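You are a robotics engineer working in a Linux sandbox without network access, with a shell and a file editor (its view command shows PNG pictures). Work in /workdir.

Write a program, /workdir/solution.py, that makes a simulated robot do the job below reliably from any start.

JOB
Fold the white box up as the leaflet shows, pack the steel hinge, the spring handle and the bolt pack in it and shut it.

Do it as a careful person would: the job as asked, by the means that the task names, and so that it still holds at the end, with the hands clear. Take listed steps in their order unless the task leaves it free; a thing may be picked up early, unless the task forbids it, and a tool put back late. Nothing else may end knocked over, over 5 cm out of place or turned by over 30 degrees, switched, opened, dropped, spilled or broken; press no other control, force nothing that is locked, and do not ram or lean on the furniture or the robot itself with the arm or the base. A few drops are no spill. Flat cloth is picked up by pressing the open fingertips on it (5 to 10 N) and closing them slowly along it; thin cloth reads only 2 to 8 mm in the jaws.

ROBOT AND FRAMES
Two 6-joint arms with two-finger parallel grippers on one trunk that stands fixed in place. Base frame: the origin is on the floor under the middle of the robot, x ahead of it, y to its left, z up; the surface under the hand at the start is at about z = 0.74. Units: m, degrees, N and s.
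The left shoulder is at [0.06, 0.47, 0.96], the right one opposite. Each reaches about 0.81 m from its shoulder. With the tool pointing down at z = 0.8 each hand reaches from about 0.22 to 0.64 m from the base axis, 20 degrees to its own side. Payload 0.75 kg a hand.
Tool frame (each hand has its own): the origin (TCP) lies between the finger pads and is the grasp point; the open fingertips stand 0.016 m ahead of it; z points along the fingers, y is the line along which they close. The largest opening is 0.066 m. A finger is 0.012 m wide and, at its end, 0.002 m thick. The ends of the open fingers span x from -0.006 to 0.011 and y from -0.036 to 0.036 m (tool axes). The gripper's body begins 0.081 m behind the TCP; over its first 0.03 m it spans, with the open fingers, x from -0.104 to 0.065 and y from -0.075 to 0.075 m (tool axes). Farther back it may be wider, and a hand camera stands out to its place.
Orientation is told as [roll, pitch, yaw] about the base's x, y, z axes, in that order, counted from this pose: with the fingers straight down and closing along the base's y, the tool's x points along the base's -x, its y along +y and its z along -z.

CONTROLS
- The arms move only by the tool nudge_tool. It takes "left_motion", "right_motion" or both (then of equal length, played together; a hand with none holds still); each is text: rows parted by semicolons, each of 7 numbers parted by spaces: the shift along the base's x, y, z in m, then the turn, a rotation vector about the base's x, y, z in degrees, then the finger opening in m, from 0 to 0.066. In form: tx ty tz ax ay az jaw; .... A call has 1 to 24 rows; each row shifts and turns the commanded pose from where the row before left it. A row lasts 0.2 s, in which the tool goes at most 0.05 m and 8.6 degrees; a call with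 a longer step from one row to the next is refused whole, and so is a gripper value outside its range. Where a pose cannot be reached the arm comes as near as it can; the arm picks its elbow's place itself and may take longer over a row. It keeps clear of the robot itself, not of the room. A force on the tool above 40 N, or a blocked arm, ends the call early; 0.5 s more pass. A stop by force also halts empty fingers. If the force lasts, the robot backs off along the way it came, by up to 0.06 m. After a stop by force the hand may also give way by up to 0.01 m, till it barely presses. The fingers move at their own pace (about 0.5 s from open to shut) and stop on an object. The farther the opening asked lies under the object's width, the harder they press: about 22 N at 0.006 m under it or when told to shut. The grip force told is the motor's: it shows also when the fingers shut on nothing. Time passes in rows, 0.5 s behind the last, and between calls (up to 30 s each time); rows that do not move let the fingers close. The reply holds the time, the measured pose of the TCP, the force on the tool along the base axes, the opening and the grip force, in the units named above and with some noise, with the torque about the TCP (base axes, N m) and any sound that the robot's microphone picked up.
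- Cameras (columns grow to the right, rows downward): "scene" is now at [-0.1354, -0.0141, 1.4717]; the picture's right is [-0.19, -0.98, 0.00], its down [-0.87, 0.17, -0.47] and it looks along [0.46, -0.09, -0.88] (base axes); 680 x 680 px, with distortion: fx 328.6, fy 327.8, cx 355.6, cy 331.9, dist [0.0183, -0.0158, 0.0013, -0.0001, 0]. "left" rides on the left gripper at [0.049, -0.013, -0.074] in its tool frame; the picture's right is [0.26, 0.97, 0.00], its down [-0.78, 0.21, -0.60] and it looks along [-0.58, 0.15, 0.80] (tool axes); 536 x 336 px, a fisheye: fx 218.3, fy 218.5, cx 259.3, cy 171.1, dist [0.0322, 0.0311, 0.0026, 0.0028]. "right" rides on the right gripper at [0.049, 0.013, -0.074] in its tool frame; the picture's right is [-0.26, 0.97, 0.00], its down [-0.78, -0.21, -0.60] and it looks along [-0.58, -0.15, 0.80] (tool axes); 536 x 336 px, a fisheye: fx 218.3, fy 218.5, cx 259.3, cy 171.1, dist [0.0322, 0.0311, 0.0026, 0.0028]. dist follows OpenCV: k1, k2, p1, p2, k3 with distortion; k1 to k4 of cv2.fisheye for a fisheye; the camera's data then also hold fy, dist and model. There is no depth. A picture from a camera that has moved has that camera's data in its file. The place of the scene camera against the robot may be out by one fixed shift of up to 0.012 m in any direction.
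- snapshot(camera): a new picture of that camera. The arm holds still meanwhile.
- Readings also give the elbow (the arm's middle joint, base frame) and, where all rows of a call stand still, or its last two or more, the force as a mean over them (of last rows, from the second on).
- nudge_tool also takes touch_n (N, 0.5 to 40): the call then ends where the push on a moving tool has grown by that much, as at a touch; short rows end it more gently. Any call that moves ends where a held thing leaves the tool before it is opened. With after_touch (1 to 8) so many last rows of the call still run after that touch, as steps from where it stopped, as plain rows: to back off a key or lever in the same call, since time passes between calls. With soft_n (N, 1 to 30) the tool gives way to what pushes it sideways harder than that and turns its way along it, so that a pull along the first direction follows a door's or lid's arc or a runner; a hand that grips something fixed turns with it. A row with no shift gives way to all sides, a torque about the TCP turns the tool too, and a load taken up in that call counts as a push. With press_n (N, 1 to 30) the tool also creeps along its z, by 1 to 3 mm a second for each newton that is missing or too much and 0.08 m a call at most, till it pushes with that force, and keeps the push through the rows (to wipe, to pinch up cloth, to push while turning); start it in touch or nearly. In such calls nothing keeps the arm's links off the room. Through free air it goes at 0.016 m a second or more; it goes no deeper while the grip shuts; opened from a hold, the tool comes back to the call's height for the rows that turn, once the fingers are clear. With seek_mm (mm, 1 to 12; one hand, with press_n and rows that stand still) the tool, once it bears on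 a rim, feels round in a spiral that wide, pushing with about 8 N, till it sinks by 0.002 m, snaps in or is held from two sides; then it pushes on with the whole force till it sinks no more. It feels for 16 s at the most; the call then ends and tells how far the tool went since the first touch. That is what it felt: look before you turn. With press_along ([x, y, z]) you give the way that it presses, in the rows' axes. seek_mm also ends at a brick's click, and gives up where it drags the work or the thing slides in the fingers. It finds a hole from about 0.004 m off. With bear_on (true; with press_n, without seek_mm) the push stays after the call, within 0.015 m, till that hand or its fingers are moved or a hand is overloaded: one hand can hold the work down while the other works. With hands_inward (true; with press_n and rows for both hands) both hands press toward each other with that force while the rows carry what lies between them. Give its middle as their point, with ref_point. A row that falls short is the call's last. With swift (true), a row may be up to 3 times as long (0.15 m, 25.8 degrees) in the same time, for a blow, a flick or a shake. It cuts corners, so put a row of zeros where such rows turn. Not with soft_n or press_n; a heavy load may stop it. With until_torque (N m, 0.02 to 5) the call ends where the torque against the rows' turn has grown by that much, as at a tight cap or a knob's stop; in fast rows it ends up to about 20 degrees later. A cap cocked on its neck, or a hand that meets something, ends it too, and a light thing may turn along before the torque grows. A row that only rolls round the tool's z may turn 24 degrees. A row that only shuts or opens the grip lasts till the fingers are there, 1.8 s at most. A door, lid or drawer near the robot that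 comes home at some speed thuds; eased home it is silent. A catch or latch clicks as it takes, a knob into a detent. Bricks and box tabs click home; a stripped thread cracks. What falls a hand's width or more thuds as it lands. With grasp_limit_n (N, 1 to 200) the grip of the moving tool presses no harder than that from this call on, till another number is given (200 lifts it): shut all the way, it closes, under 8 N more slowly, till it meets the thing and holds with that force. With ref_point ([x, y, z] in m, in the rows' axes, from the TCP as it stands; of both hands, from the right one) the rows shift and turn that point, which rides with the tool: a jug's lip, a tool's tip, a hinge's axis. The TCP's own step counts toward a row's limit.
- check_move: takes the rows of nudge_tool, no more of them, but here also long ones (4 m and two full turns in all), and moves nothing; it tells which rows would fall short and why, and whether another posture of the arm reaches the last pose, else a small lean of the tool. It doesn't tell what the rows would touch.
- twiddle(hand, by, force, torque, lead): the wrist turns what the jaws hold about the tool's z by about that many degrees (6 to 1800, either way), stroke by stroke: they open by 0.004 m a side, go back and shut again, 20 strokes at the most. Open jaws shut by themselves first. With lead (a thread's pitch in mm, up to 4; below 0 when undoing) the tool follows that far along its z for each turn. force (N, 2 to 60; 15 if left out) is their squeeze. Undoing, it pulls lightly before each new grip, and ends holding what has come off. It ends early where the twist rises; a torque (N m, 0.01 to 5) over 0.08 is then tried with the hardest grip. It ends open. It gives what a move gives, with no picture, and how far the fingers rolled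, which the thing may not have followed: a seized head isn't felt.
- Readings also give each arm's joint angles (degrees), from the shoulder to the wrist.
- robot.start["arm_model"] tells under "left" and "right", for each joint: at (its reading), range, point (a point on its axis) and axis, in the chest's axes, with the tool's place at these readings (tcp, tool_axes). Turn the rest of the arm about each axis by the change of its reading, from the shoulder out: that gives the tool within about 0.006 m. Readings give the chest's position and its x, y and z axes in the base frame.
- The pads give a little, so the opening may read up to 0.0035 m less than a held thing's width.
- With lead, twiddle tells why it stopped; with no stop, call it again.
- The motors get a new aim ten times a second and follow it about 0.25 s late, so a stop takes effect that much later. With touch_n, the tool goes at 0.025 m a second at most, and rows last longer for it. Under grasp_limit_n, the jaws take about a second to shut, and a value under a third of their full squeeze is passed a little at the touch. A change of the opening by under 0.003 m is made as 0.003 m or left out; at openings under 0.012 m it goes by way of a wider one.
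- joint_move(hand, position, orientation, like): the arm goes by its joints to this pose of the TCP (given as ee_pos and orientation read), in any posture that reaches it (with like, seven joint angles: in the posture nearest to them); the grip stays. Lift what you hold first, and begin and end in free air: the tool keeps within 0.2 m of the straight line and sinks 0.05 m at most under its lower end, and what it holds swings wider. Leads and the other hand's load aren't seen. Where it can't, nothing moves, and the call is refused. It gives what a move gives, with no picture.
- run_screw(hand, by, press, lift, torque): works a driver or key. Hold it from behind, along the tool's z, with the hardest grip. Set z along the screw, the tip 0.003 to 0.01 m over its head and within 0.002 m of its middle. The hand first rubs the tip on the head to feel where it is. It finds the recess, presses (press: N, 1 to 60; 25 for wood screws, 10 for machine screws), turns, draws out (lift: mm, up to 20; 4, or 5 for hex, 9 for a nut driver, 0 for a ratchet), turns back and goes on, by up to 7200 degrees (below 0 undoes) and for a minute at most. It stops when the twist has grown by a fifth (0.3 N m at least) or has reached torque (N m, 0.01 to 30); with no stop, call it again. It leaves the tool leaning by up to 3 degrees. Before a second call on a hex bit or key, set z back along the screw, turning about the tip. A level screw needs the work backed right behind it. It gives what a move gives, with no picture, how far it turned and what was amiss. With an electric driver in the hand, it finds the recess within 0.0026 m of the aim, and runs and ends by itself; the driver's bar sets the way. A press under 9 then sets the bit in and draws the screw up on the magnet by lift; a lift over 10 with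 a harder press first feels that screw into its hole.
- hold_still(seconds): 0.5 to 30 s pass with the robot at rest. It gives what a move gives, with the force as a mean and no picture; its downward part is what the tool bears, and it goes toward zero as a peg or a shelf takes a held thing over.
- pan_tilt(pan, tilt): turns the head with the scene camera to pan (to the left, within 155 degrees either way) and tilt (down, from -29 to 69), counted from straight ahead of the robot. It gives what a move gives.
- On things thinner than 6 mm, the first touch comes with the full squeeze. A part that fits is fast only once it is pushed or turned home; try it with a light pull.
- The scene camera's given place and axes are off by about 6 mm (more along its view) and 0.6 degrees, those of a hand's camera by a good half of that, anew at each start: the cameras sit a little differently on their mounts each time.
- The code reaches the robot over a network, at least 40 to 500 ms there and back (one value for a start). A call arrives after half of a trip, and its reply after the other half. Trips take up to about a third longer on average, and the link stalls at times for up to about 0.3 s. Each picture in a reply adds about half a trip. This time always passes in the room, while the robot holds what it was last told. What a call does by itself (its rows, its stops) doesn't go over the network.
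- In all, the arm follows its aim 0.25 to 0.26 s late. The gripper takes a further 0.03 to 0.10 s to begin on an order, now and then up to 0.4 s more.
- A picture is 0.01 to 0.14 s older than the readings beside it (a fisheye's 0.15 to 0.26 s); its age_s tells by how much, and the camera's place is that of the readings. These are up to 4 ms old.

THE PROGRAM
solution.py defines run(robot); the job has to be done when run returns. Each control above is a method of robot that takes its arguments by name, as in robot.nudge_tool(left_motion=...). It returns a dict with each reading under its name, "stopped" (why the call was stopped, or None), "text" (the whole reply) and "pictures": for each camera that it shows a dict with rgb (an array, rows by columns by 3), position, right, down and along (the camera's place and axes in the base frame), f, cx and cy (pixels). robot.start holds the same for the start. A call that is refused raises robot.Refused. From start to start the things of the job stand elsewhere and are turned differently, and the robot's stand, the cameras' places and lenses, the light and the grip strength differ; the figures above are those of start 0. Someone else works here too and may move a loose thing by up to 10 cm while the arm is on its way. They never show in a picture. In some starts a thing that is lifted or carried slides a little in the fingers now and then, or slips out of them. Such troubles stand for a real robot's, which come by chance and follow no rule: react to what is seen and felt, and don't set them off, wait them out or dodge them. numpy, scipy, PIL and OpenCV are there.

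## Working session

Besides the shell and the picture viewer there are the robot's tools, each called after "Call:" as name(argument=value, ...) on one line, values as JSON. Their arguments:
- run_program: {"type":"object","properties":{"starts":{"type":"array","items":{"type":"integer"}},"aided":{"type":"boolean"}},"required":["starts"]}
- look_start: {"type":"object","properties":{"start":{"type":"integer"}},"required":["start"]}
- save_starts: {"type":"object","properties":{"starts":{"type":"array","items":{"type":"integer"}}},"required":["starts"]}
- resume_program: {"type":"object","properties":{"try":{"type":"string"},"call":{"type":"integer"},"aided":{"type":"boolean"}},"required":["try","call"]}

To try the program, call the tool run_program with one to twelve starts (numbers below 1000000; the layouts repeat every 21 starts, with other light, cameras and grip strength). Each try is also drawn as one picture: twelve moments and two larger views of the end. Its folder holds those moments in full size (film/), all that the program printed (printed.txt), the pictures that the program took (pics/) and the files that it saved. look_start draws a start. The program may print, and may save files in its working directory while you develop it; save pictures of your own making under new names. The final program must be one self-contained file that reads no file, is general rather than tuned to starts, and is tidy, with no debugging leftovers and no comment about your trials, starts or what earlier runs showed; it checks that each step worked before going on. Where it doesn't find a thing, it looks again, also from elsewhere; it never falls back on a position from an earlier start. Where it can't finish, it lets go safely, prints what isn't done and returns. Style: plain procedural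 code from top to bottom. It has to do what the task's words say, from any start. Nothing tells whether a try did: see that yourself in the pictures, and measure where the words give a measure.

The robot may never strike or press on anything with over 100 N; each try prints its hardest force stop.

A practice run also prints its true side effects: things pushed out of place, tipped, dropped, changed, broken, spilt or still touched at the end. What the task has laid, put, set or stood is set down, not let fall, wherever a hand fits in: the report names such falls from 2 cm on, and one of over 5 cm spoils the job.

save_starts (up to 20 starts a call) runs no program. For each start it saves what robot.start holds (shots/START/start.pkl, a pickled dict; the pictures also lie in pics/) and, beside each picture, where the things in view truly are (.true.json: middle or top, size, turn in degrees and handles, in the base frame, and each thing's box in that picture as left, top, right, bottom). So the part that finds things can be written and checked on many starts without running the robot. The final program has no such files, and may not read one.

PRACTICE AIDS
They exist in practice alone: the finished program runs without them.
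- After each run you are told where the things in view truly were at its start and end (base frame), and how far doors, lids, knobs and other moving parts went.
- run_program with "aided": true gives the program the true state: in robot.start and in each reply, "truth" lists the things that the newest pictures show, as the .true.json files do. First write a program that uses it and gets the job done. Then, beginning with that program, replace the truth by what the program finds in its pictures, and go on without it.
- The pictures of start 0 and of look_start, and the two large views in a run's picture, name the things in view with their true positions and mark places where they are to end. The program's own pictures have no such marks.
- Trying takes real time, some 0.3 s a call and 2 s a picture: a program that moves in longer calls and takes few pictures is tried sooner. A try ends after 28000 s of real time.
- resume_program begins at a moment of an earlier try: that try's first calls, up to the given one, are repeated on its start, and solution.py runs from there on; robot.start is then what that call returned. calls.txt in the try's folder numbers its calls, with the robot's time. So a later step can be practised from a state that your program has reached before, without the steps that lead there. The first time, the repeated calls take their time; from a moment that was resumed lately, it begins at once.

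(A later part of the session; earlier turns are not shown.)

```bash
cd /workdir/dev; wc -l *.py; cat a_kin.py
```

```text
   365 a_kin.py
    17 an1.py
    21 an2.py
    32 an3.py
    30 an4.py
    18 an5.py
    10 an6.py
    18 an7.py
    14 an8.py
   475 b_see.py
   293 c_job.py
    24 cam.py
   227 core.py
   541 d_fold.py
    54 dbg.py
    87 dbg2.py
    47 dry.py
    33 e1.py
    32 e2.py
    34 e3.py
    74 e4.py
    97 e5.py
   213 e6.py
   213 e6_full.py
    40 fit0.py
    17 g1.py
    23 g2.py
     4 g3.py
    10 g4.py
     9 g5.py
     4 g6.py
    29 geo.py
    18 kin.py
    13 lay.py
    11 lg.py
    13 lib0.py
    11 mk.py
    19 mk2.py
    18 mont.py
    31 opt.py
    14 t1.py
    13 t10.py
    16 t11.py
    16 t11b.py
    20 t12.py
    19 t13.py
    11 t14.py
     8 t15.py
     8 t16.py
     5 t17.py
     7 t18.py
    12 t19.py
    10 t2.py
    12 t20.py
    10 t21.py
     9 t22.py
    13 t23.py
    10 t24.py
    10 t25.py
    40 t3.py
    10 t4.py
    12 t5.py
    17 t6.py
     9 t7.py
    20 t8.py
    20 t9.py
    23 tb.py
    14 v1.py
    10 v2.py
    10 x1.py
     8 x_views.py
    51 z_run.py
  3706 total
"""Fold a flat roll-front mailer box with two arms, pack three parts in it and shut it.

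Places on the box are in mm, in its own axes: x toward the front wall, y toward the near side, z up.
Places on the table are in m, as (along, across): along its near edge and away from that edge.
A pose is (TCP, tool axes, finger opening).
"""
import re
from itertools import chain, product

import cv2
import numpy as np
from scipy.ndimage import map_coordinates
from scipy.optimize import least_squares
from scipy.spatial import cKDTree
from scipy.spatial.distance import cdist
from scipy.spatial.transform import Rotation

HANDS = ('left', 'right')
SHOULDER = {'left': np.array([0.06, 0.47, 0.96]), 'right': np.array([0.06, -0.47, 0.96])}
UPPER_ARM, FOREARM, WRIST, TIP = 0.306, 0.300, 0.200, 0.016
ELBOW_CRANK, SHOULDER_END = 11.31, 69.7
OPEN = 66
TABLE = 0.74
DECK_FRONT, DECK_TOP = 0.18, 0.833
FINGERS_DOWN = np.diag([-1.0, 1.0, -1.0])
DOWN = [0, 0, -1]
UP = np.array([0, 0, 1.0])

# Degrees by which the soft joints trail their command and rest beyond it.
FRICTION = np.array([0.07, 0.80, 0.45, 0.25, 0.30, 0.15])
SAG = {'left': np.array([0, 1.15, 0.8, 0, 0.05, 0]), 'right': np.array([0, 0.85, 0.25, 0, 0.1, 0])}

# The robot, its latest reply, and all that has been measured so far.
S = {}


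# ---------------------------------------------------------------- geometry and kinematics

def cos(deg):
    return np.cos(np.radians(deg))


def sin(deg):
    return np.sin(np.radians(deg))


def heading_of(v):
    return np.degrees(np.arctan2(v[1], v[0]))


def wrap(deg, period=360):
    return (deg + period / 2) % period - period / 2


def unit(v):
    return v / np.linalg.norm(v, axis=-1, keepdims=True)


def rot(axis, deg):
    x, y, z = axis
    cross = np.array([[0, -z, y], [z, 0, -x], [-y, x, 0]])
    return np.eye(3) + sin(deg) * cross + (1 - cos(deg)) * cross @ cross


def rx(deg):
    c, s = cos(deg), sin(deg)
    return np.array([[1, 0, 0], [0, c, -s], [0, s, c]])


def ry(deg):
    c, s = cos(deg), sin(deg)
    return np.array([[c, 0, s], [0, 1, 0], [-s, 0, c]])


def rz(deg):
    c, s = cos(deg), sin(deg)
    return np.array([[c, -s, 0], [s, c, 0], [0, 0, 1]])


def on_table(along, across, height=0.0):
    """Base coordinates of places on the table, which stands at 45 degrees to the robot."""
    return np.stack(np.broadcast_arrays((along + across) * cos(45), (along - across) * cos(45), TABLE + height), -1)


def table_place(point):
    return (point[..., 0] + point[..., 1]) * cos(45), (point[..., 0] - point[..., 1]) * cos(45)


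def links(hand, q):
    """Elbow, wrist, tool axes, and the axes of the four joints that gravity loads."""
    side = 1 if hand == 'right' else -1
    waist = rz(side * q[0])
    elbow = SHOULDER[hand] + UPPER_ARM * waist @ ry(q[1] + ELBOW_CRANK)[:, 2]
    forearm = waist @ ry(q[1] + q[2] - 90) @ rx(side * q[3])
    flange = forearm @ ry(q[4]) @ rx(side * q[5])
    axes = np.array([waist[:, 1], waist[:, 1], side * forearm[:, 0], forearm[:, 1]])
    return elbow, elbow + FOREARM * forearm[:, 0], flange[:, ::-1] * [-1, 1, 1], axes


def forward(hand, q):
    _, wrist, axes, _ = links(hand, q)
    return wrist + WRIST * axes[:, 2], axes


def inverse(hand, tcp, axes):
    side = 1 if hand == 'right' else -1
    wrist = tcp - WRIST * axes[:, 2] - SHOULDER[hand]
    far = min(np.linalg.norm(wrist), UPPER_ARM + FOREARM - 1e-4)
    at_shoulder = np.degrees(np.arccos((UPPER_ARM ** 2 + far ** 2 - FOREARM ** 2) / (2 * UPPER_ARM * far)))
    at_elbow = np.degrees(np.arccos((UPPER_ARM ** 2 + FOREARM ** 2 - far ** 2) / (2 * UPPER_ARM * FOREARM)))
    upper = heading_of((wrist[2], np.hypot(*wrist[:2]))) - at_shoulder
    m = (rz(heading_of(wrist)) @ ry(upper + 90 - at_elbow)).T @ (axes[:, ::-1] * [1, 1, -1])
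    return np.array([side * heading_of(wrist), upper - ELBOW_CRANK, 180 + ELBOW_CRANK - at_elbow,
                     side * heading_of((-m[2, 0], m[1, 0])), np.degrees(np.arccos(np.clip(m[0, 0], -1, 1))),
                     side * heading_of((m[0, 2], m[0, 1]))])


def gravity(hand, q):
    """The torque (N m) of the arm's own weight on its second to fifth joints."""
    elbow, wrist, axes, joint_axes = links(hand, q)
    shoulder = SHOULDER[hand]
    grip = 8.8 * 0.08 * axes[:, 2]
    fore = grip + (8.8 + 7.8 / 2) * (wrist - elbow)
    upper = fore + (8.8 + 7.8 + 7.8 / 2) * (elbow - shoulder)
    levers = np.array([upper, fore, grip, grip])
    return levers[:, 0] * joint_axes[:, 1] - levers[:, 1] * joint_axes[:, 0]


def joint_error(errors, load):
    """True less read joint angles, from an arm's offsets and its give under that load."""
    return errors[:6] + np.r_[0, errors[6:10] * load, 0]


def reading(hand):
    axes = Rotation.from_euler('xyz', S['reply'][hand + '_orientation'], degrees=True).as_matrix() @ FINGERS_DOWN
    return np.array(S['reply'][hand + '_ee_pos'], float), axes


def opening(hand):
    return 1000 * S['reply'][hand + '_opening']


def true_joints(hand):
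    q = inverse(hand, *reading(hand))
    return q + joint_error(S['errors'][hand], gravity(hand, q))


def actual(hand):
    return forward(hand, true_joints(hand))


def ease(hand, pose):
    """How far (in mm, or their like in degrees) a pose lies inside what the arm does well."""
    q = inverse(hand, *pose[:2])
    far = np.linalg.norm(pose[0] - WRIST * pose[1][:, 2] - SHOULDER[hand])
    return min(1000 * (UPPER_ARM + FOREARM - far), 2 * (SHOULDER_END - 0.7 - q[1]), 120 - abs(q[3]), 2 * (q[4] - 12), 2 * (118 - q[4]),
               168 - abs(q[5]))


def balls(hand, q, jaw):
    """Middles and radii of balls that cover the gripper and the forearm."""
    elbow, wrist, axes, _ = links(hand, q)
    finger = ((1, 12, 4), (5, -5, 8), (9, -25, 12), (14, -45, 16), (18, -65, 20))
    parts = [(0, side * (jaw / 2 + out), z, radius) for side in (-1, 1) for out, z, radius in finger]
    parts += [(0, y, -97, 22) for y in (-55, -28, 0, 28, 55)]
    parts += [(52, 13 if hand == 'right' else -13, -81, 23), (30, 0, -90, 12), (-80, 0, -110, 30),
              (-50, 0, -130, 20), (0, 0, -130, 30), (0, 0, -165, 30), (0, 0, -200, 35)]
    parts = np.array(parts) / 1000
    middles = wrist + (parts[:, :3] + WRIST * UP) @ axes.T
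    return np.r_[middles, np.linspace(wrist, elbow, 11)[1:]], np.r_[parts[:, 3], [0.035] * 10]


# ---------------------------------------------------------------- poses

def tool_axes(toward, lean, closing):
    """Fingers that lean with their tips toward a heading and, before leaning, close along another."""
    return rot((sin(toward), -cos(toward), 0), lean) @ rz(closing - 90) @ FINGERS_DOWN


def tips_at(point, axes, jaw):
    return point - TIP * axes[:, 2], axes, jaw


def box_point(point):
    middle, heading = S['box']
    return middle + np.asarray(point, float) @ rz(heading).T / 1000


def in_box_axes(point):
    middle, heading = S['box']
    return (point - middle) @ rz(heading) * 1000


def at(x, y, z, lean, closing, jaw=0, finger=0):
    """The fingertips' middle, or the tip on one side of the tool's y, at a place on the box."""
    heading = S['box'][1]
    axes = tool_axes(heading + heading_of(lean), np.hypot(*lean), heading + closing)
    return tips_at(box_point((x, y, z)) - finger * jaw / 2000 * axes[:, 1], axes, jaw)


def pointing(point, along, closing, jaw=0):
    """The fingertips at a place on the box, pointing and closing along two directions in its axes."""
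    return tips_at(box_point(point), rz(S['box'][1]) @ np.c_[np.cross(closing, along), closing, along], jaw)


def shifted(pose, by):
    return (pose[0] + rz(S['box'][1]) @ by / 1000,) + pose[1:]


def swung(pose, point, axis, deg):
    """The pose swung about a line of the box."""
    pivot, turn = box_point(point), rot(rz(S['box'][1]) @ axis, deg)
    return pivot + turn @ (pose[0] - pivot), turn @ pose[1], pose[2]


def between(a, b, part):
    turn = Rotation.from_matrix(b[1] @ a[1].T).as_rotvec()
    return a[0] + (b[0] - a[0]) * part, Rotation.from_rotvec(turn * part).as_matrix() @ a[1], b[2]


def steps_between(a, b, step, turn):
    angle = np.degrees(Rotation.from_matrix(b[1] @ a[1].T).magnitude())
    return max(1, int(np.ceil(max(1000 * np.linalg.norm(b[0] - a[0]) / step, angle / turn) - 1e-6)))


# ---------------------------------------------------------------- motion

def command(hand, pose):
    """What to tell the arm so that it truly comes to the pose."""
    q = inverse(hand, *pose[:2])
    q = q - joint_error(S['errors'][hand], gravity(hand, q)) - SAG[hand] + FRICTION * S['way'][hand]
    q[1] = min(q[1], SHOULDER_END)
    return forward(hand, q) + (pose[2],)


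def take_stock(hand):
    """Go on from where the arm is, as it does itself after a stop."""
    S['told'][hand] = reading(hand) + (S['aim'][hand][2],)
    S['aim'][hand] = actual(hand) + (S['aim'][hand][2],)


def settle(hand):
    """In free air, command a pose outright, so that the rows again count from a known one."""
    tcp, axes = actual(hand)
    S['way'][hand] = np.zeros(6)
    S['aim'][hand] = tcp + 0.003 * UP, axes, S['aim'][hand][2]
    told = S['told'][hand] = command(hand, S['aim'][hand])
    angles = Rotation.from_matrix(told[1] @ FINGERS_DOWN).as_euler('xyz', degrees=True)
    S['reply'] = S['robot'].joint_move(hand=hand, position=told[0].tolist(), orientation=angles.tolist(),
                                       like=list(S['reply'][hand + '_joint angles']))


def plan_rows(paths, step, turn):
    """The commands, row by row, that lead the hands along their paths, each with its waypoint's number."""
    rows, before = [], {hand: S['told'][hand] for hand in paths}
    for k in range(max(map(len, paths.values()))):
        legs = {hand: (S['aim'][hand], path[min(k, len(path) - 1)]) for hand, path in paths.items()}
        count = max(steps_between(a, b, step, turn) for a, b in legs.values())
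        for i in range(1, count + 1):
            after = {}
            for hand, (a, b) in legs.items():
                pose = between(a, b, i / count)
                travel = inverse(hand, *pose[:2]) - inverse(hand, *S['aim'][hand][:2])
                S['way'][hand] = np.clip(S['way'][hand] + travel / 0.15, -1, 1)
                S['aim'][hand] = pose
                after[hand] = command(hand, pose)
            parts = max(steps_between(before[hand], after[hand], 49, 8.5) for hand in paths)
            rows += [(k, {hand: between(before[hand], after[hand], j / parts) for hand in paths})
                     for j in range(1, parts + 1)]
            before = after
    return rows


def row_text(hand, pose):
    tcp, axes, _ = S['told'][hand]
    S['told'][hand] = pose
    turn = Rotation.from_matrix(pose[1] @ axes.T).as_rotvec(degrees=True)
    return ' '.join('%.6f' % v for v in (*(pose[0] - tcp), *turn, pose[2] / 1000))


def move(left=None, right=None, step=30, turn=7, rest=0, **options):
    """Lead one hand or both to a pose, or through a list of poses, by step mm and turn degrees a row."""
    paths = {hand: path if isinstance(path, list) else [path] for hand, path in zip(HANDS, (left, right)) if path}
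    rows = plan_rows(paths, step, turn)
    rows += rows[-1:] * rest
    for first in range(0, len(rows), 24):
        batch = rows[first:first + 24]
        motions = {hand + '_motion': '; '.join(row_text(hand, row[hand]) for _, row in batch) for hand in paths}
        reply = S['reply'] = S['robot'].nudge_tool(**motions, **options)
        S['heard'] += re.findall(r'heard: (.*)', reply['text'])
        ended = re.search(r'(stopped in|out of reach.*?) row (\d+)', reply['text'])
        if not reply['stopped'] and not ended:
            continue
        for hand in paths:
            take_stock(hand)
        if reply['stopped'] and 'left the tool' not in reply['text']:
            raise RuntimeError(reply['stopped'])
        done = batch[min(int(ended.group(2)), len(batch)) - 1][0]
        remaining = {hand: path[min(done, len(path) - 1):] for hand, path in paths.items()}
        if not reply['stopped']:
            if any(np.linalg.norm(path[0][0] - actual(hand)[0]) > 0.02 for hand, path in remaining.items()):
                raise RuntimeError('a pose was out of reach')
            remaining = {hand: path[1:] for hand, path in remaining.items()}
        if any(remaining.values()):
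            move(**remaining, step=step, turn=turn, rest=rest, **options)
        return


def go(**goals):
    """Travel evenly in the joints, and no lower than the line between both ends."""
    paths = {}
    for hand, goal in goals.items():
        start = S['aim'][hand]
        q0, q1 = inverse(hand, *start[:2]), inverse(hand, *goal[:2])
        paths[hand] = []
        for part in np.linspace(0, 1, int(np.abs(q1 - q0).max() / 15) + 2)[1:-1]:
            tcp, axes = forward(hand, q0 + (q1 - q0) * part)
            tcp[2] = max(tcp[2], start[0][2] + (goal[0][2] - start[0][2]) * part)
            paths[hand].append((tcp, axes, goal[2]))
        paths[hand].append(goal)
    move(**paths, step=40, turn=8)


def move_hand(hand, path, **options):
    move(**{hand: path}, **options)


def set_jaw(hand, jaw):
    move_hand(hand, S['aim'][hand][:2] + (jaw,), rest=3 if jaw == 0 else 2)


def servo(hand, path):
    """Follow a path against a light load, making up for the arm's give."""
    extra, most = np.zeros(3), np.array([0.012, 0.012, 0.005])
    for pose in path:
        move_hand(hand, (pose[0] + extra,) + pose[1:], step=6)
        lag = pose[0] - actual(hand)[0]
        if np.linalg.norm(lag) > 0.024:
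            raise RuntimeError('the hand is held up')
        extra = np.clip(extra + 0.7 * lag, -most, most)


def wait(seconds):
    S['reply'] = S['robot'].hold_still(seconds=seconds)


def feel_down(hand, path, force=2, **options):
    """Follow a path to just above a surface, then sink till the hand bears on it. Gives how far it crept sideways."""
    move_hand(hand, path, step=12)
    before = actual(hand)[0]
    move_hand(hand, path[-1], rest=3, press_n=force, press_along=DOWN, **options)
    return (actual(hand)[0] - before) * (1, 1, 0)


def hold_down(hand, pose, force):
    """From above, press the fingertips on the card at the pose and keep up the push; the card creeps along with them."""
    creep = feel_down(hand, [shifted(pose, 20 * UP), pose], force, bear_on=True)
    S['box'] = S['box'][0] + 0.8 * creep, S['box'][1]


def lift_off(hand, by):
    move_hand(hand, shifted(S['aim'][hand], by), step=15)
    settle(hand)
```

```bash
cd /workdir/dev; cat c_job.py; cat z_run.py; cat dbg2.py; cat mk2.py
```

```text
# ---------------------------------------------------------------- looking

STANDBY = {'left': tips_at(np.array([0.30, 0.31, 0.96]), tool_axes(-33, 10, 57), OPEN),
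           'right': tips_at(np.array([0.30, -0.39, 0.98]), tool_axes(18, 15, 108), OPEN)}

# Survey views: the place on the blank to look at, then which way, how far and how rolled the hand leans.
FIRST_SURVEY = {'left': [((110, 0), 0, 30, 0), ((110, 0), -25, 35, -35), ((110, 0), 20, 35, 40), ((130, 30), -10, 20, 10)],
                'right': [((60, 0), 0, 30, 0), ((60, 0), -20, 20, -50), ((60, 0), 0, 5, -90), ((80, 0), 30, 20, 50)]}
SECOND_SURVEY = {'left': [((60, 0), 20, 30, -20), ((60, 20), 0, 0, -45), ((60, 20), 0, 12, 45), ((100, 0), -50, 45, 45),
                          ((40, -30), -35, 30, 105), ((40, 0), 0, 0, 125)],
                 'right': [((0, -60), 50, 42, 10), ((20, -60), -45, 38, 0), ((20, -30), 0, 28, -90), ((-60, -40), 0, 0, -125),
                           ((-60, -20), 0, 5, 20), ((-60, -30), 0, 0, 130)]}


def room(hand, pose, points=()):
    """How far (mm) the hand stays from the robot's deck, from the leaflet behind the table and from given points."""
    middles, radii = balls(hand, inverse(hand, *pose[:2]), pose[2])
    along, across = table_place(middles)
    gaps = [np.hypot(np.maximum(middles[:, 0] - DECK_FRONT, 0), np.maximum(middles[:, 2] - DECK_TOP, 0)),
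            np.where(along < 0.42, 0.9 * (0.63 + 0.45 * (middles[:, 2] - TABLE) - across), 1),
            np.where(radii > 0.0165, middles[:, 2] - TABLE, 1)]
    if len(points):
        gaps.append(cdist(middles, points).min(1))
    return 1000 * (np.min(gaps, 0) - radii).min()


def viewpoint(hand, target, side, lean, roll, height=0.12):
    """A pose from which the hand's camera sees the target, drawn back as far as the arm's reach needs."""
    toward = heading_of(target - SHOULDER[hand])
    axes = tool_axes(toward + side, lean, toward + 90 + roll)
    tcp, _, _ = tips_at(target - axes[:, 2] * height / cos(lean), axes, OPEN)
    wrist = tcp - WRIST * axes[:, 2] - SHOULDER[hand]
    return tcp - unit(wrist * (1, 1, 0)) * max(np.linalg.norm(wrist) - 0.57, 0) * 1.1, axes, OPEN


def view_from(hand, pose):
    go(**{hand: pose})
    wait(0.5)
    return take(hand)


def stand_by(*hands):
    go(**{hand: STANDBY[hand] for hand in hands})


def let_go():
    """Open both hands, draw them back along their fingers, raise them and put them out of the way."""
    S['anchored'] = False
    for hand in HANDS:
        take_stock(hand)
        tcp, axes, jaw = S['aim'][hand]
        if np.linalg.norm(tcp - STANDBY[hand][0]) > 0.05:
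            jaw = min(OPEN, max(jaw, opening(hand) + 15))
            back = tcp - 0.06 * axes[:, 2]
            high = back + UP * np.clip(TABLE + 0.12 - back[2], 0, 0.12)
            for pose in ((tcp, axes, jaw), (back, axes, jaw), (high, axes, jaw)):
                try:
                    move_hand(hand, pose, step=12, rest=1)
                except RuntimeError as trouble:
                    print('While drawing back:', trouble)
        settle(hand)
        stand_by(hand)


def views_of(target):
    """Views of a place: from the head, again with the arms out of the way, then from each hand in turn."""
    yield take('scene')
    let_go()
    yield take('scene')
    for hand in HANDS:
        view = view_from(hand, viewpoint(hand, target, 0, 25, 0, 0.26))
        stand_by(hand)
        yield view


def look(*scans, turn=30):
    """Find the box anew. Each scan gives ranges for some folds; their angles are measured together."""
    unsure = hanging_on(name for scan in scans for name in scan)
    sure = [number for number in NUMBER.values() if number not in unsure]
    for view in views_of(S['box'][0]):
        fits = [fit_box(view, guess, sure) for guess in (S['box'], seek_box(view, S['box'], 150, turn))]
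        box, _, _, share = max(fits, key=lambda fit: fit[3])
        if share > 0.45:
            S['box'] = box
            for scan in scans:
                S['folds'].update(scan_folds(view, scan))
            return view
    raise RuntimeError('the box was not found')


def approach(**poses):
    """Bring the hands near their work, and make sure that the box still lies where it did."""
    go(**poses)
    view = take('scene')
    frames = panel_frames(level_frame(S['box']), S['folds'])
    (panels, *_), sought = match_outline(view, frames, ALL_PANELS, 3)
    if sought > 30 and len(panels) < 0.4 * sought:
        raise RuntimeError('the box has been moved')


def offset_from(box):
    """How far the box lies from that place: in mm along and across the table, and in degrees."""
    return np.r_[1000 * np.array(table_place(S['box'][0] - box[0])), wrap(S['box'][1] - box[1])]


def survey(aims):
    """Picture the flat blank from several postures of each arm, and calibrate if it lay still meanwhile."""
    view = look()
    before, seen = S['box'], [(view, match_blank(view))]
    for hand in HANDS:
        for (x, y), side, lean, roll in aims[hand]:
            pose = viewpoint(hand, box_point((x, y, 0)), side, lean, roll)
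            if ease(hand, pose) > 0 and room(hand, pose) > 10:
                view = view_from(hand, pose)
                seen.append((view, match_blank(view)))
        stand_by(hand)
    look()
    seen = [(view, matches) for view, matches in seen if matches]
    cameras = [view['camera'] for view, _ in seen]
    if np.abs(offset_from(before)).max() > 2.5 or 'scene' not in cameras or min(map(cameras.count, HANDS)) < 2:
        return False
    S['surveys'].append((before, seen))
    calibrate()
    for hand in HANDS:
        settle(hand)
    return True


def first_survey():
    stand_by(*HANDS)
    look(turn=90)
    return survey(FIRST_SURVEY)


def second_survey():
    return survey(SECOND_SURVEY)


# ---------------------------------------------------------------- carrying the parts

# How far off a part's axis (degrees) the fingers may close, and so turn the part into line.
MOST_ASKEW = {'steel hinge': 30, 'spring handle': 40, 'bolt pack': 20}
LEANS, MOST_TILT = range(0, 53, 4), 28


def find_part(name, *views):
    """Where a part lies, on the table or on the card, in these views or else in new ones."""
    for view in chain(views, views_of(S['parts'].get(name, (on_table(0.38, 0.4),))[0])):
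        place = seek_part(view, name, on_table(0.3, 0.42), 300)
        if place:
            S['parts'][name] = place
            return place
    raise RuntimeError(f'the {name} was not found')


def grip(name, middle, heading, lean, jaw, height=0, back=0):
    """The hand round a part that lies along a heading, leaning that way; so many mm higher and farther back."""
    axes = rz(heading) @ ry(-lean) @ FINGERS_DOWN
    tcp = middle - axes @ (0.004, 0, 0.006)
    lowest = min((axes @ (x, 0, TIP))[2] for x in (-0.001, 0.009))
    tcp[2] = TABLE - lowest + (height + (3 if name == 'steel hinge' else 1)) / 1000
    return tcp - back / 1000 * axes[:, 2], axes, jaw


def box_edges(box):
    return placed(panel_frames(level_frame(box), S['folds']), EDGE_PANEL, EDGE_POINT)


def plan_carry(name, goals):
    """The best hand, turn against the part, leans at both ends and goal for carrying it, and the least room (mm) left."""
    def margin(hand, place, lean, jaw):
        low, middle, high = (grip(name, *place, lean, jaw, height) for height in (0, 20, 80))
        least = min(ease(hand, low), ease(hand, high), 15)
        return least if least < -20 else min(least, room(hand, low, points) + 4, room(hand, middle, points) + 4)

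    (middle, heading), width = S['parts'][name], PARTS[name][3]
    others = [part_corners(other, place) for other, place in S['parts'].items() if other != name]
    points = np.concatenate([box_edges(S['box'])] + others)
    points = points[points[:, 2] > TABLE + 0.02]
    turns = [flip + skew for flip in (0, 180) for skew in range(-40, 41, 10) if abs(skew) <= MOST_ASKEW[name]]
    plans = []
    for hand in HANDS:
        ends = [(margin(hand, goal, lean, width + 6), rank, lean, goal) for rank, goal in enumerate(goals[hand]) for lean in LEANS]
        for turn, lean in product(turns, LEANS):
            first = margin(hand, (middle, heading + turn), lean, width + 24)
            for last, rank, end_lean, goal in ends if first > -30 else ():
                if 0 <= lean - end_lean <= MOST_TILT:
                    cost = 0.1 * lean + 0.25 * (lean - end_lean) + 0.3 * abs(wrap(turn, 180)) + 0.5 * rank
                    plans.append((min(first, last) + (first + last) / 2 - cost, hand, turn, (lean, end_lean), goal, min(first, last)))
    return max(plans, key=lambda plan: plan[0], default=(0, None, 0, None, None, -np.inf))[1:]


def carry_part(name, hand, turn, leans, goal, floor, over):
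    """Pick a part up, carry it so many mm over the table and set it down on a floor of that height.

    Where the hand leans less at the goal, the part's far end comes down first, and the part swivels between the pads.
    """
    def holding():
        return width - 8 < opening(hand) < width + 22

    (length, _, _, width), (middle, heading), (lean, end_lean) = PARTS[name], S['parts'][name], leans
    above = grip(name, middle, heading + turn, lean, OPEN, 25, 95)
    seen = seek_part(view_from(hand, above), name, middle, 20)
    if seen and np.linalg.norm(seen[0] - middle) < 0.02 and abs(wrap(seen[1] - heading, 180)) < 15:
        middle, heading = seen[0], heading + wrap(seen[1] - heading, 180)
    else:
        stand_by(hand)
        if np.linalg.norm(find_part(name)[0] - middle) > 0.005:
            return
        go(**{hand: above})
    source, dip = (middle, heading + turn), length / 2 * sin(lean - end_lean)
    jaw = min(OPEN, width + 26 + abs(wrap(turn, 180)) / 2)
    feel_down(hand, [grip(name, *source, lean, jaw, 10, back) for back in (50, 0)])
    set_jaw(hand, 0)
    if holding():
        lift_off(hand, 20 * UP)
        move_hand(hand, grip(name, *source, lean, 0, over + dip), step=15)
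        go(**{hand: grip(name, *goal, end_lean, 0, over + dip)})
        if holding():
            feel_down(hand, [grip(name, *goal, end_lean, 0, floor + 10)], 2 + dip / 6)
    set_jaw(hand, min(OPEN, max(width, opening(hand)) + 10))
    tcp, axes, jaw = S['aim'][hand]
    back = 0.04 * axes[:, 2]
    move_hand(hand, [(tcp + 0.03 * UP - back / 4, axes, jaw), (tcp + 0.08 * UP - back, axes, jaw)], step=15)
    settle(hand)
    stand_by(hand)


def work_places():
    """Where the box is to lie: for its first side, for its second, and for all the rest."""
    return [(on_table(along, S['edge'] + across), heading)
            for along, across, heading in ((0.26, 0.058, 51), (0.31, 0.072, 48), (0.275, 0.068, 78))]


def blend(a, b, part):
    return a[0] + (b[0] - a[0]) * part, a[1] + (b[1] - a[1]) * part


def swept_by_work():
    """Points of the table that the blank will pass over, or the hand that lifts its far side."""
    stops = [S['box']] + work_places()
    points = [box_edges(blend(a, b, part))[::2] for a, b in zip(stops, stops[1:]) for part in np.linspace(0, 1, 7)]
    reach = np.stack(np.broadcast_arrays(*np.mgrid[-110:30:15, -235:-140:15], 0), -1).reshape(-1, 3)
    return np.concatenate(points + [stops[1][0] + reach @ rz(stops[1][1]).T / 1000])


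def clearance(name, middles, headings, tree):
    """How far (mm) a part at each of these places would lie from the nearest of the points."""
    length, width = PARTS[name][:2]
    axis = np.stack([cos(headings), sin(headings)], -1) * (length - 0.6 * width) / 2000
    return 1000 * np.min([tree.query(middles[..., :2] + k * axis)[0] for k in (-1, -0.5, 0, 0.5, 1)], 0) - width / 2


def free_places(name, view, swept, enough):
    """For each hand, the free places on the table where it best reaches the part again; enough mm of room will do."""
    table = on_table(*np.mgrid[0.05:0.8:0.005, 0.15:0.7:0.005])
    taken = sample(~(view['wood'] & view['clear']), project(view, table)) > 0.7
    taken &= np.linalg.norm(table - S['parts'][name][0], axis=-1) > 0.065
    along, across = table_place(table)
    taken |= (along < 0.13) | (along > S['end']) | (across < S['edge']) | (across > 0.64)
    tree = cKDTree(np.r_[table[taken], swept][:, :2])
    spots, places = table[::2, ::2][~taken[::2, ::2]], {hand: [] for hand in HANDS}
    for hand in HANDS:
        away = (spots - SHOULDER[hand])[:, :2]
        headings = heading_of(away.T)
        free = clearance(name, spots, headings, tree)
        worth = np.minimum(free, enough) - 150 * np.maximum(np.linalg.norm(away, axis=1) - 0.58, 0)
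        worth[free < 14] = -np.inf
        while worth.max() > -np.inf and len(places[hand]) < 6:
            best = worth.argmax()
            places[hand] += [(spots[best], headings[best] + turn) for turn in (0, 180)]
            worth[np.linalg.norm(spots - spots[best], axis=1) < 0.045] = -np.inf
    return places


def clear_the_way():
    """Set aside those parts that lie where the box is to be folded."""
    for _ in range(10):
        view = look()
        measure_table(view)
        swept = swept_by_work()
        tree = cKDTree(swept[:, :2])
        in_way = [name for name in PARTS if clearance(name, *find_part(name, view), tree) < 12]
        if not in_way:
            return True
        plans = [(name, *plan_carry(name, free_places(name, view, swept, 32))) for name in in_way]
        *plan, least = max(plans, key=lambda plan: min(plan[-1], 5))
        if least < -5:
            raise RuntimeError(f'the {plan[0]} is out of reach')
        carry_part(*plan, 0, 35)
    return False


# ---------------------------------------------------------------- the job

STEPS = [('measure the blank', first_survey), ('clear the way', clear_the_way), ('bring the blank to the edge', tow),
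         ('measure the blank there', second_survey), ('raise the far side', raise_far_side),
         ('raise the near side', raise_near_side), ('fold the front ears in', fold_front_ears),
         ('fold the back ears in', fold_back_ears), ('crease the inner wall', crease_inner_wall),
         ('raise the front wall', raise_front_wall), ('roll the inner wall over', roll_front),
         ('raise the back wall', raise_back_wall), ('fold the wings', crease_wings), ('fold the flap', crease_flap),
         ('pack the parts', pack), ('tuck the wings in', tuck_wings),
         ('tuck the flap in', tuck_flap), ('press the lid shut', press_lid)]


def given_place(picture):
    u, _, v = np.linalg.svd([picture['right'], picture['down'], picture['along']])
    return u @ v, np.array(picture['position'], float)


def begin(robot):
    S.clear()
    S.update(robot=robot, reply=robot.start, heard=[], told={}, aim={}, way={}, wood={}, parts={}, surveys=[],
             errors={'left': np.zeros(16), 'right': np.zeros(16), 'scene': np.zeros(6)},
             mount={'scene': given_place(robot.start['pictures']['scene'])},
             box=(on_table(0.1, 0.4), 45.0), folds=dict.fromkeys(PANELS, 0.0), end=0.64, anchored=False)
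    for hand in HANDS:
        (tcp, tool), (axes, eye) = reading(hand), given_place(robot.start['pictures'][hand])
        S['mount'][hand] = axes @ tool, (eye - tcp) @ tool
        S['aim'][hand] = tcp, tool, OPEN
    for hand in HANDS:
        settle(hand)


def carry_out(task, step):
    """Try a step until its own check says that it has worked."""
    for _ in range(3):
        try:
            if step():
                return True
            print(f'It did not yet work to {task}.')
        except (RuntimeError, S['robot'].Refused) as trouble:
            print(f'Trouble while trying to {task}: {trouble}')
        let_go()
    return False


def run(robot):
    begin(robot)
    for number, (task, step) in enumerate(STEPS):
        if not carry_out(task, step):
            print('Not done:', '; '.join(task for task, _ in STEPS[number:]))
            return
    print('The box is folded, packed and shut.')


import pickle, base64, traceback, time
T = {}; LOG = []; STATES = {}; D = {'calls': 0}
SHORT = {'right side': 'RS', 'left side': 'LS', 'right front ear': 'RF', 'left front ear': 'LF', 'right back ear': 'RB', 'left back ear': 'LB', 'front wall': 'FW', 'wall top': 'WT', 'inner wall': 'IW', 'back wall': 'BW', 'lid': 'LID', 'left lid wing': 'LW', 'right lid wing': 'RW', 'lid flap': 'FL'}
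MINE = dict(zip(['near side', 'far side', 'near front ear', 'far front ear', 'near back ear', 'far back ear', 'front wall', 'wall top', 'inner wall', 'back wall', 'lid', 'far wing', 'near wing', 'flap'], SHORT.values()))
def fmt(v, f='%.0f'): return ','.join(f % x for x in np.ravel(v))
def light(): return {k: v for k, v in S.items() if k not in ('robot', 'reply', 'surveys')}
def slim(r): return {k: v for k, v in r.items() if k not in ('pictures', 'text', 'truth', 'arm_model')}
class Proxy:
    def __init__(s, r): s.r = r; s.start = r.start; s.Refused = r.Refused
    def __getattr__(s, k):
        def f(**kw):
            rep = getattr(s.r, k)(**kw); D['calls'] += 1
            for t in rep.get('truth', []): T[t['name'].replace('white box ', '')] = t
            D['fresh'] = [t['name'].replace('white box ', '') for t in rep.get('truth', [])]
            if k == 'snapshot': LOG.append({'snap': kw['camera'], 'n': D['calls'], 'step': D.get('step'), 'pic': rep['pictures'][kw['camera']], 'rep': slim(S['reply']), 'T': dict(T), 'S': pickle.dumps(light())})
            else:
                odd = [l[:160] for l in rep['text'].split('\n') if l and not l.startswith(('clock', 'left_', 'right_', 'chest', 'head', 'stops so far')) and 'joints allow' not in l]
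                if odd: print('   !!', D['calls'], odd)
            return rep
        return f
def true_box():
    t = T['white box']; return np.array([*t['centre'][:2], 0.74]), wrap(t['yaw'] - 90.0)
def tstate():
    if 'white box' not in T: return ''
    c, a = true_box()
    return 's%.0f n%.0f a%.0f%s ' % (*(1000 * np.array(table_place(c))), a, ' TILT%s' % T['white box']['tilt'] if T['white box']['tilt'] else '') + ' '.join('%s%.0f' % (v, T[k]['now']) for k, v in SHORT.items() if k in T and abs(T[k]['now']) > 1.5)
def hook(name, after):
    f = globals()[name]
    def g(*a, **k):
        r = f(*a, **k); after(r, *a, **k); return r
    globals()[name] = g
TRUE = {n: k for n, v in MINE.items() for k, w in SHORT.items() if v == w}
def on_look(r, *scans, **k):
    e = ''; notes = []
    if 'white box' in T:
        off = offset_from(true_box())
        if D['step'] in ('first_survey', 'clear_the_way', 'tow', 'second_survey'): S['base'] = off
        e = fmt(off - S['base'])
        if CHEAT and np.abs(off - S['base']).max() > 6:
            c, a = true_box(); S['box'] = c + on_table(*S['base'][:2] / 1000) - on_table(0, 0), a + S['base'][2]; e += ' BADBOX'
    for n in [n for sc in scans for n in sc]:
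        t = T.get(TRUE[n], {}).get('now'); bad = t is not None and abs(max(t, 0) - S['folds'][n]) > 13 and TRUE[n] in D['fresh'] and not (n == 'flap' and D['step'] in ('tuck_flap', 'press_lid'))
        if len(scans[0].get(n, 'xx')) == 1: continue
        notes.append('%s~%.0f%s' % (MINE[n], S['folds'][n], '(BAD)' if bad else ''))
        if bad and CHEAT: S['folds'][n] = t
    line = '%3d look %s %s %s | %s' % (D['calls'], r['camera'][0], e, ' '.join(notes), tstate())
    if line[4:] != D.get('lastlook'): print(line)
    D['lastlook'] = line[4:]
def on_move(r, left=None, right=None, **k):
    s = '%3d   %s' % (D['calls'], tstate())
    for h, p in zip(HANDS, (left, right)):
        if p:
            tcp, R = actual(h); a = S['box'][1]
            s += ' | %s %s e %s F %s j%.0f L%.0f' % (h[0], fmt(in_box_axes(tcp + TIP * R[:, 2])), fmt(rz(-a) @ (tcp - S['aim'][h][0]) * 1000), fmt(rz(-a) @ S['reply'][h + '_contact_force']), opening(h), np.degrees(np.arcsin((rz(-a) @ R[:, 2])[0])))
    D.setdefault('trace', []).append(s)
def on_cal(r):
    S['base'] = offset_from(true_box()) if 'white box' in T else 0
    print('    cal views', [len(seen) for _, seen in S['surveys']], 'base', fmt(S['base'], '%.1f'), 'edge %.3f' % S.get('edge', 0))
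def on_carry(r, name, hand, turn, lean, goal, *a):
    style = (turn, lean)
    t = T.get(name); print('%3d carry %s %s %s to %s' % (D['calls'], name, hand, style, fmt(1000 * np.array(table_place(goal[0])))), 'was off ' + fmt((np.array(t['centre'][:2]) - goal[0][:2]) * 1000) if t else '')
hook('look', on_look); hook('move', on_move); hook('calibrate', on_cal); hook('carry_part', on_carry)
_print = print
def print(*a):
    t = ' '.join(map(str, a))
    if any(k in t for k in ('BAD', 'of reach', 'Trouble', 'did not', 'FAILED', 'end ', 'Error', 'stopped', 'thud', 'While')): _print(t[:230].replace('(the readings are from after the stop); the commanded pose is now the measured one', ''))
    D.setdefault('trace', []).append('## ' + ' '.join(map(str, a)))
def run(robot):
    robot = Proxy(robot); names = [f.__name__ for _, f in STEPS]; todo = STAGES or names
    try:
        if RESUME:
            S.update(pickle.loads(base64.b64decode(RESUME[1][min(RESUME[1], key=lambda c: abs(c - robot.start['clock']))]))); D['calls'] = S.pop('calls'); S.update(robot=robot, reply=robot.start, surveys=[])
            todo = STAGES or names[names.index(RESUME[0]):]
        else: begin(robot)
        for name in todo:
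            STATES[name] = pickle.dumps(dict(light(), calls=D['calls'])); D['step'] = name; print('==', name, D['calls'])
            if not carry_out(name, globals()[name]): print('FAILED', name); break
        STATES['end'] = pickle.dumps(dict(light(), calls=D['calls']))
    except Exception: print(traceback.format_exc()[-900:])
    print('end', D['calls'], tstate(), ' '.join(S['heard']))
    pickle.dump(LOG, open('log.pkl', 'wb')); pickle.dump(STATES, open('states.pkl', 'wb')); open('trace.txt', 'w').write('\n'.join(D.get('trace', [])))
    if not RESUME: pickle.dump([(b, [({k: v for k, v in view.items() if not (isinstance(v, np.ndarray) and v.ndim == 2)}, m) for view, m in seen]) for b, seen in S['surveys']], open('surveys.pkl', 'wb'))

def on_front(r): print('%3d front %s | %s' % (D['calls'], [S['folds'][k] for k in ('front wall', 'wall top', 'inner wall')], tstate()) + ('' if abs(r[0] - T['front wall']['now']) < 15 and abs(r[1] - T['wall top']['now']) < 20 else ' BAD'))
hook('measure_front', on_front)
#!/usr/bin/env python3
"""mk2.py [-r RUN[@call],RUN.. STAGE] [-t stage,stage] [-f final] [-x extra.py]"""
import sys,pickle,base64,glob,py_compile,argparse
a=argparse.ArgumentParser();a.add_argument('-r',nargs=2);a.add_argument('-t');a.add_argument('-f',action='store_true');a.add_argument('-x');a.add_argument('-c',action='store_true');a=a.parse_args()
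src=''.join(open('/workdir/dev/'+f).read() for f in ['a_kin.py','b_see.py','c_job.py','d_fold.py','z_run.py']+([a.x] if a.x else [])+([] if a.f else ['dbg2.py']))
if not a.f:
    res=None
    if a.r:
        res=(a.r[1],{})
        for run in a.r[0].split(','):
            run,_,call=run.partition('@'); d=sorted(glob.glob('/workdir/runs/%s*'%run))[0]
            if call: st=pickle.dumps(dict(pickle.loads([e for e in pickle.load(open(d+'/log.pkl','rb')) if e['n']==int(call)][0]['S']),calls=int(call)))
            else:
                sts=pickle.load(open(d+'/states.pkl','rb')); st=sts[a.r[1]] if a.r[1] in sts else sts['end']
            n=pickle.loads(st)['calls']; clock=[float(l.split()[1]) for l in open(d+'/calls.txt') if l.split()[0]==str(n)][0]
            res[1][clock]=base64.b64encode(st).decode(); print('try',d.split('/')[-1],'call',n,clock)
    src+='\nCHEAT = %r'%a.c
    src+='\nRESUME = %r\nSTAGES = %r\n'%(res,a.t.split(',') if a.t else None)
open('/workdir/solution.py','w').write(src); py_compile.compile('/workdir/solution.py',doraise=True)
```

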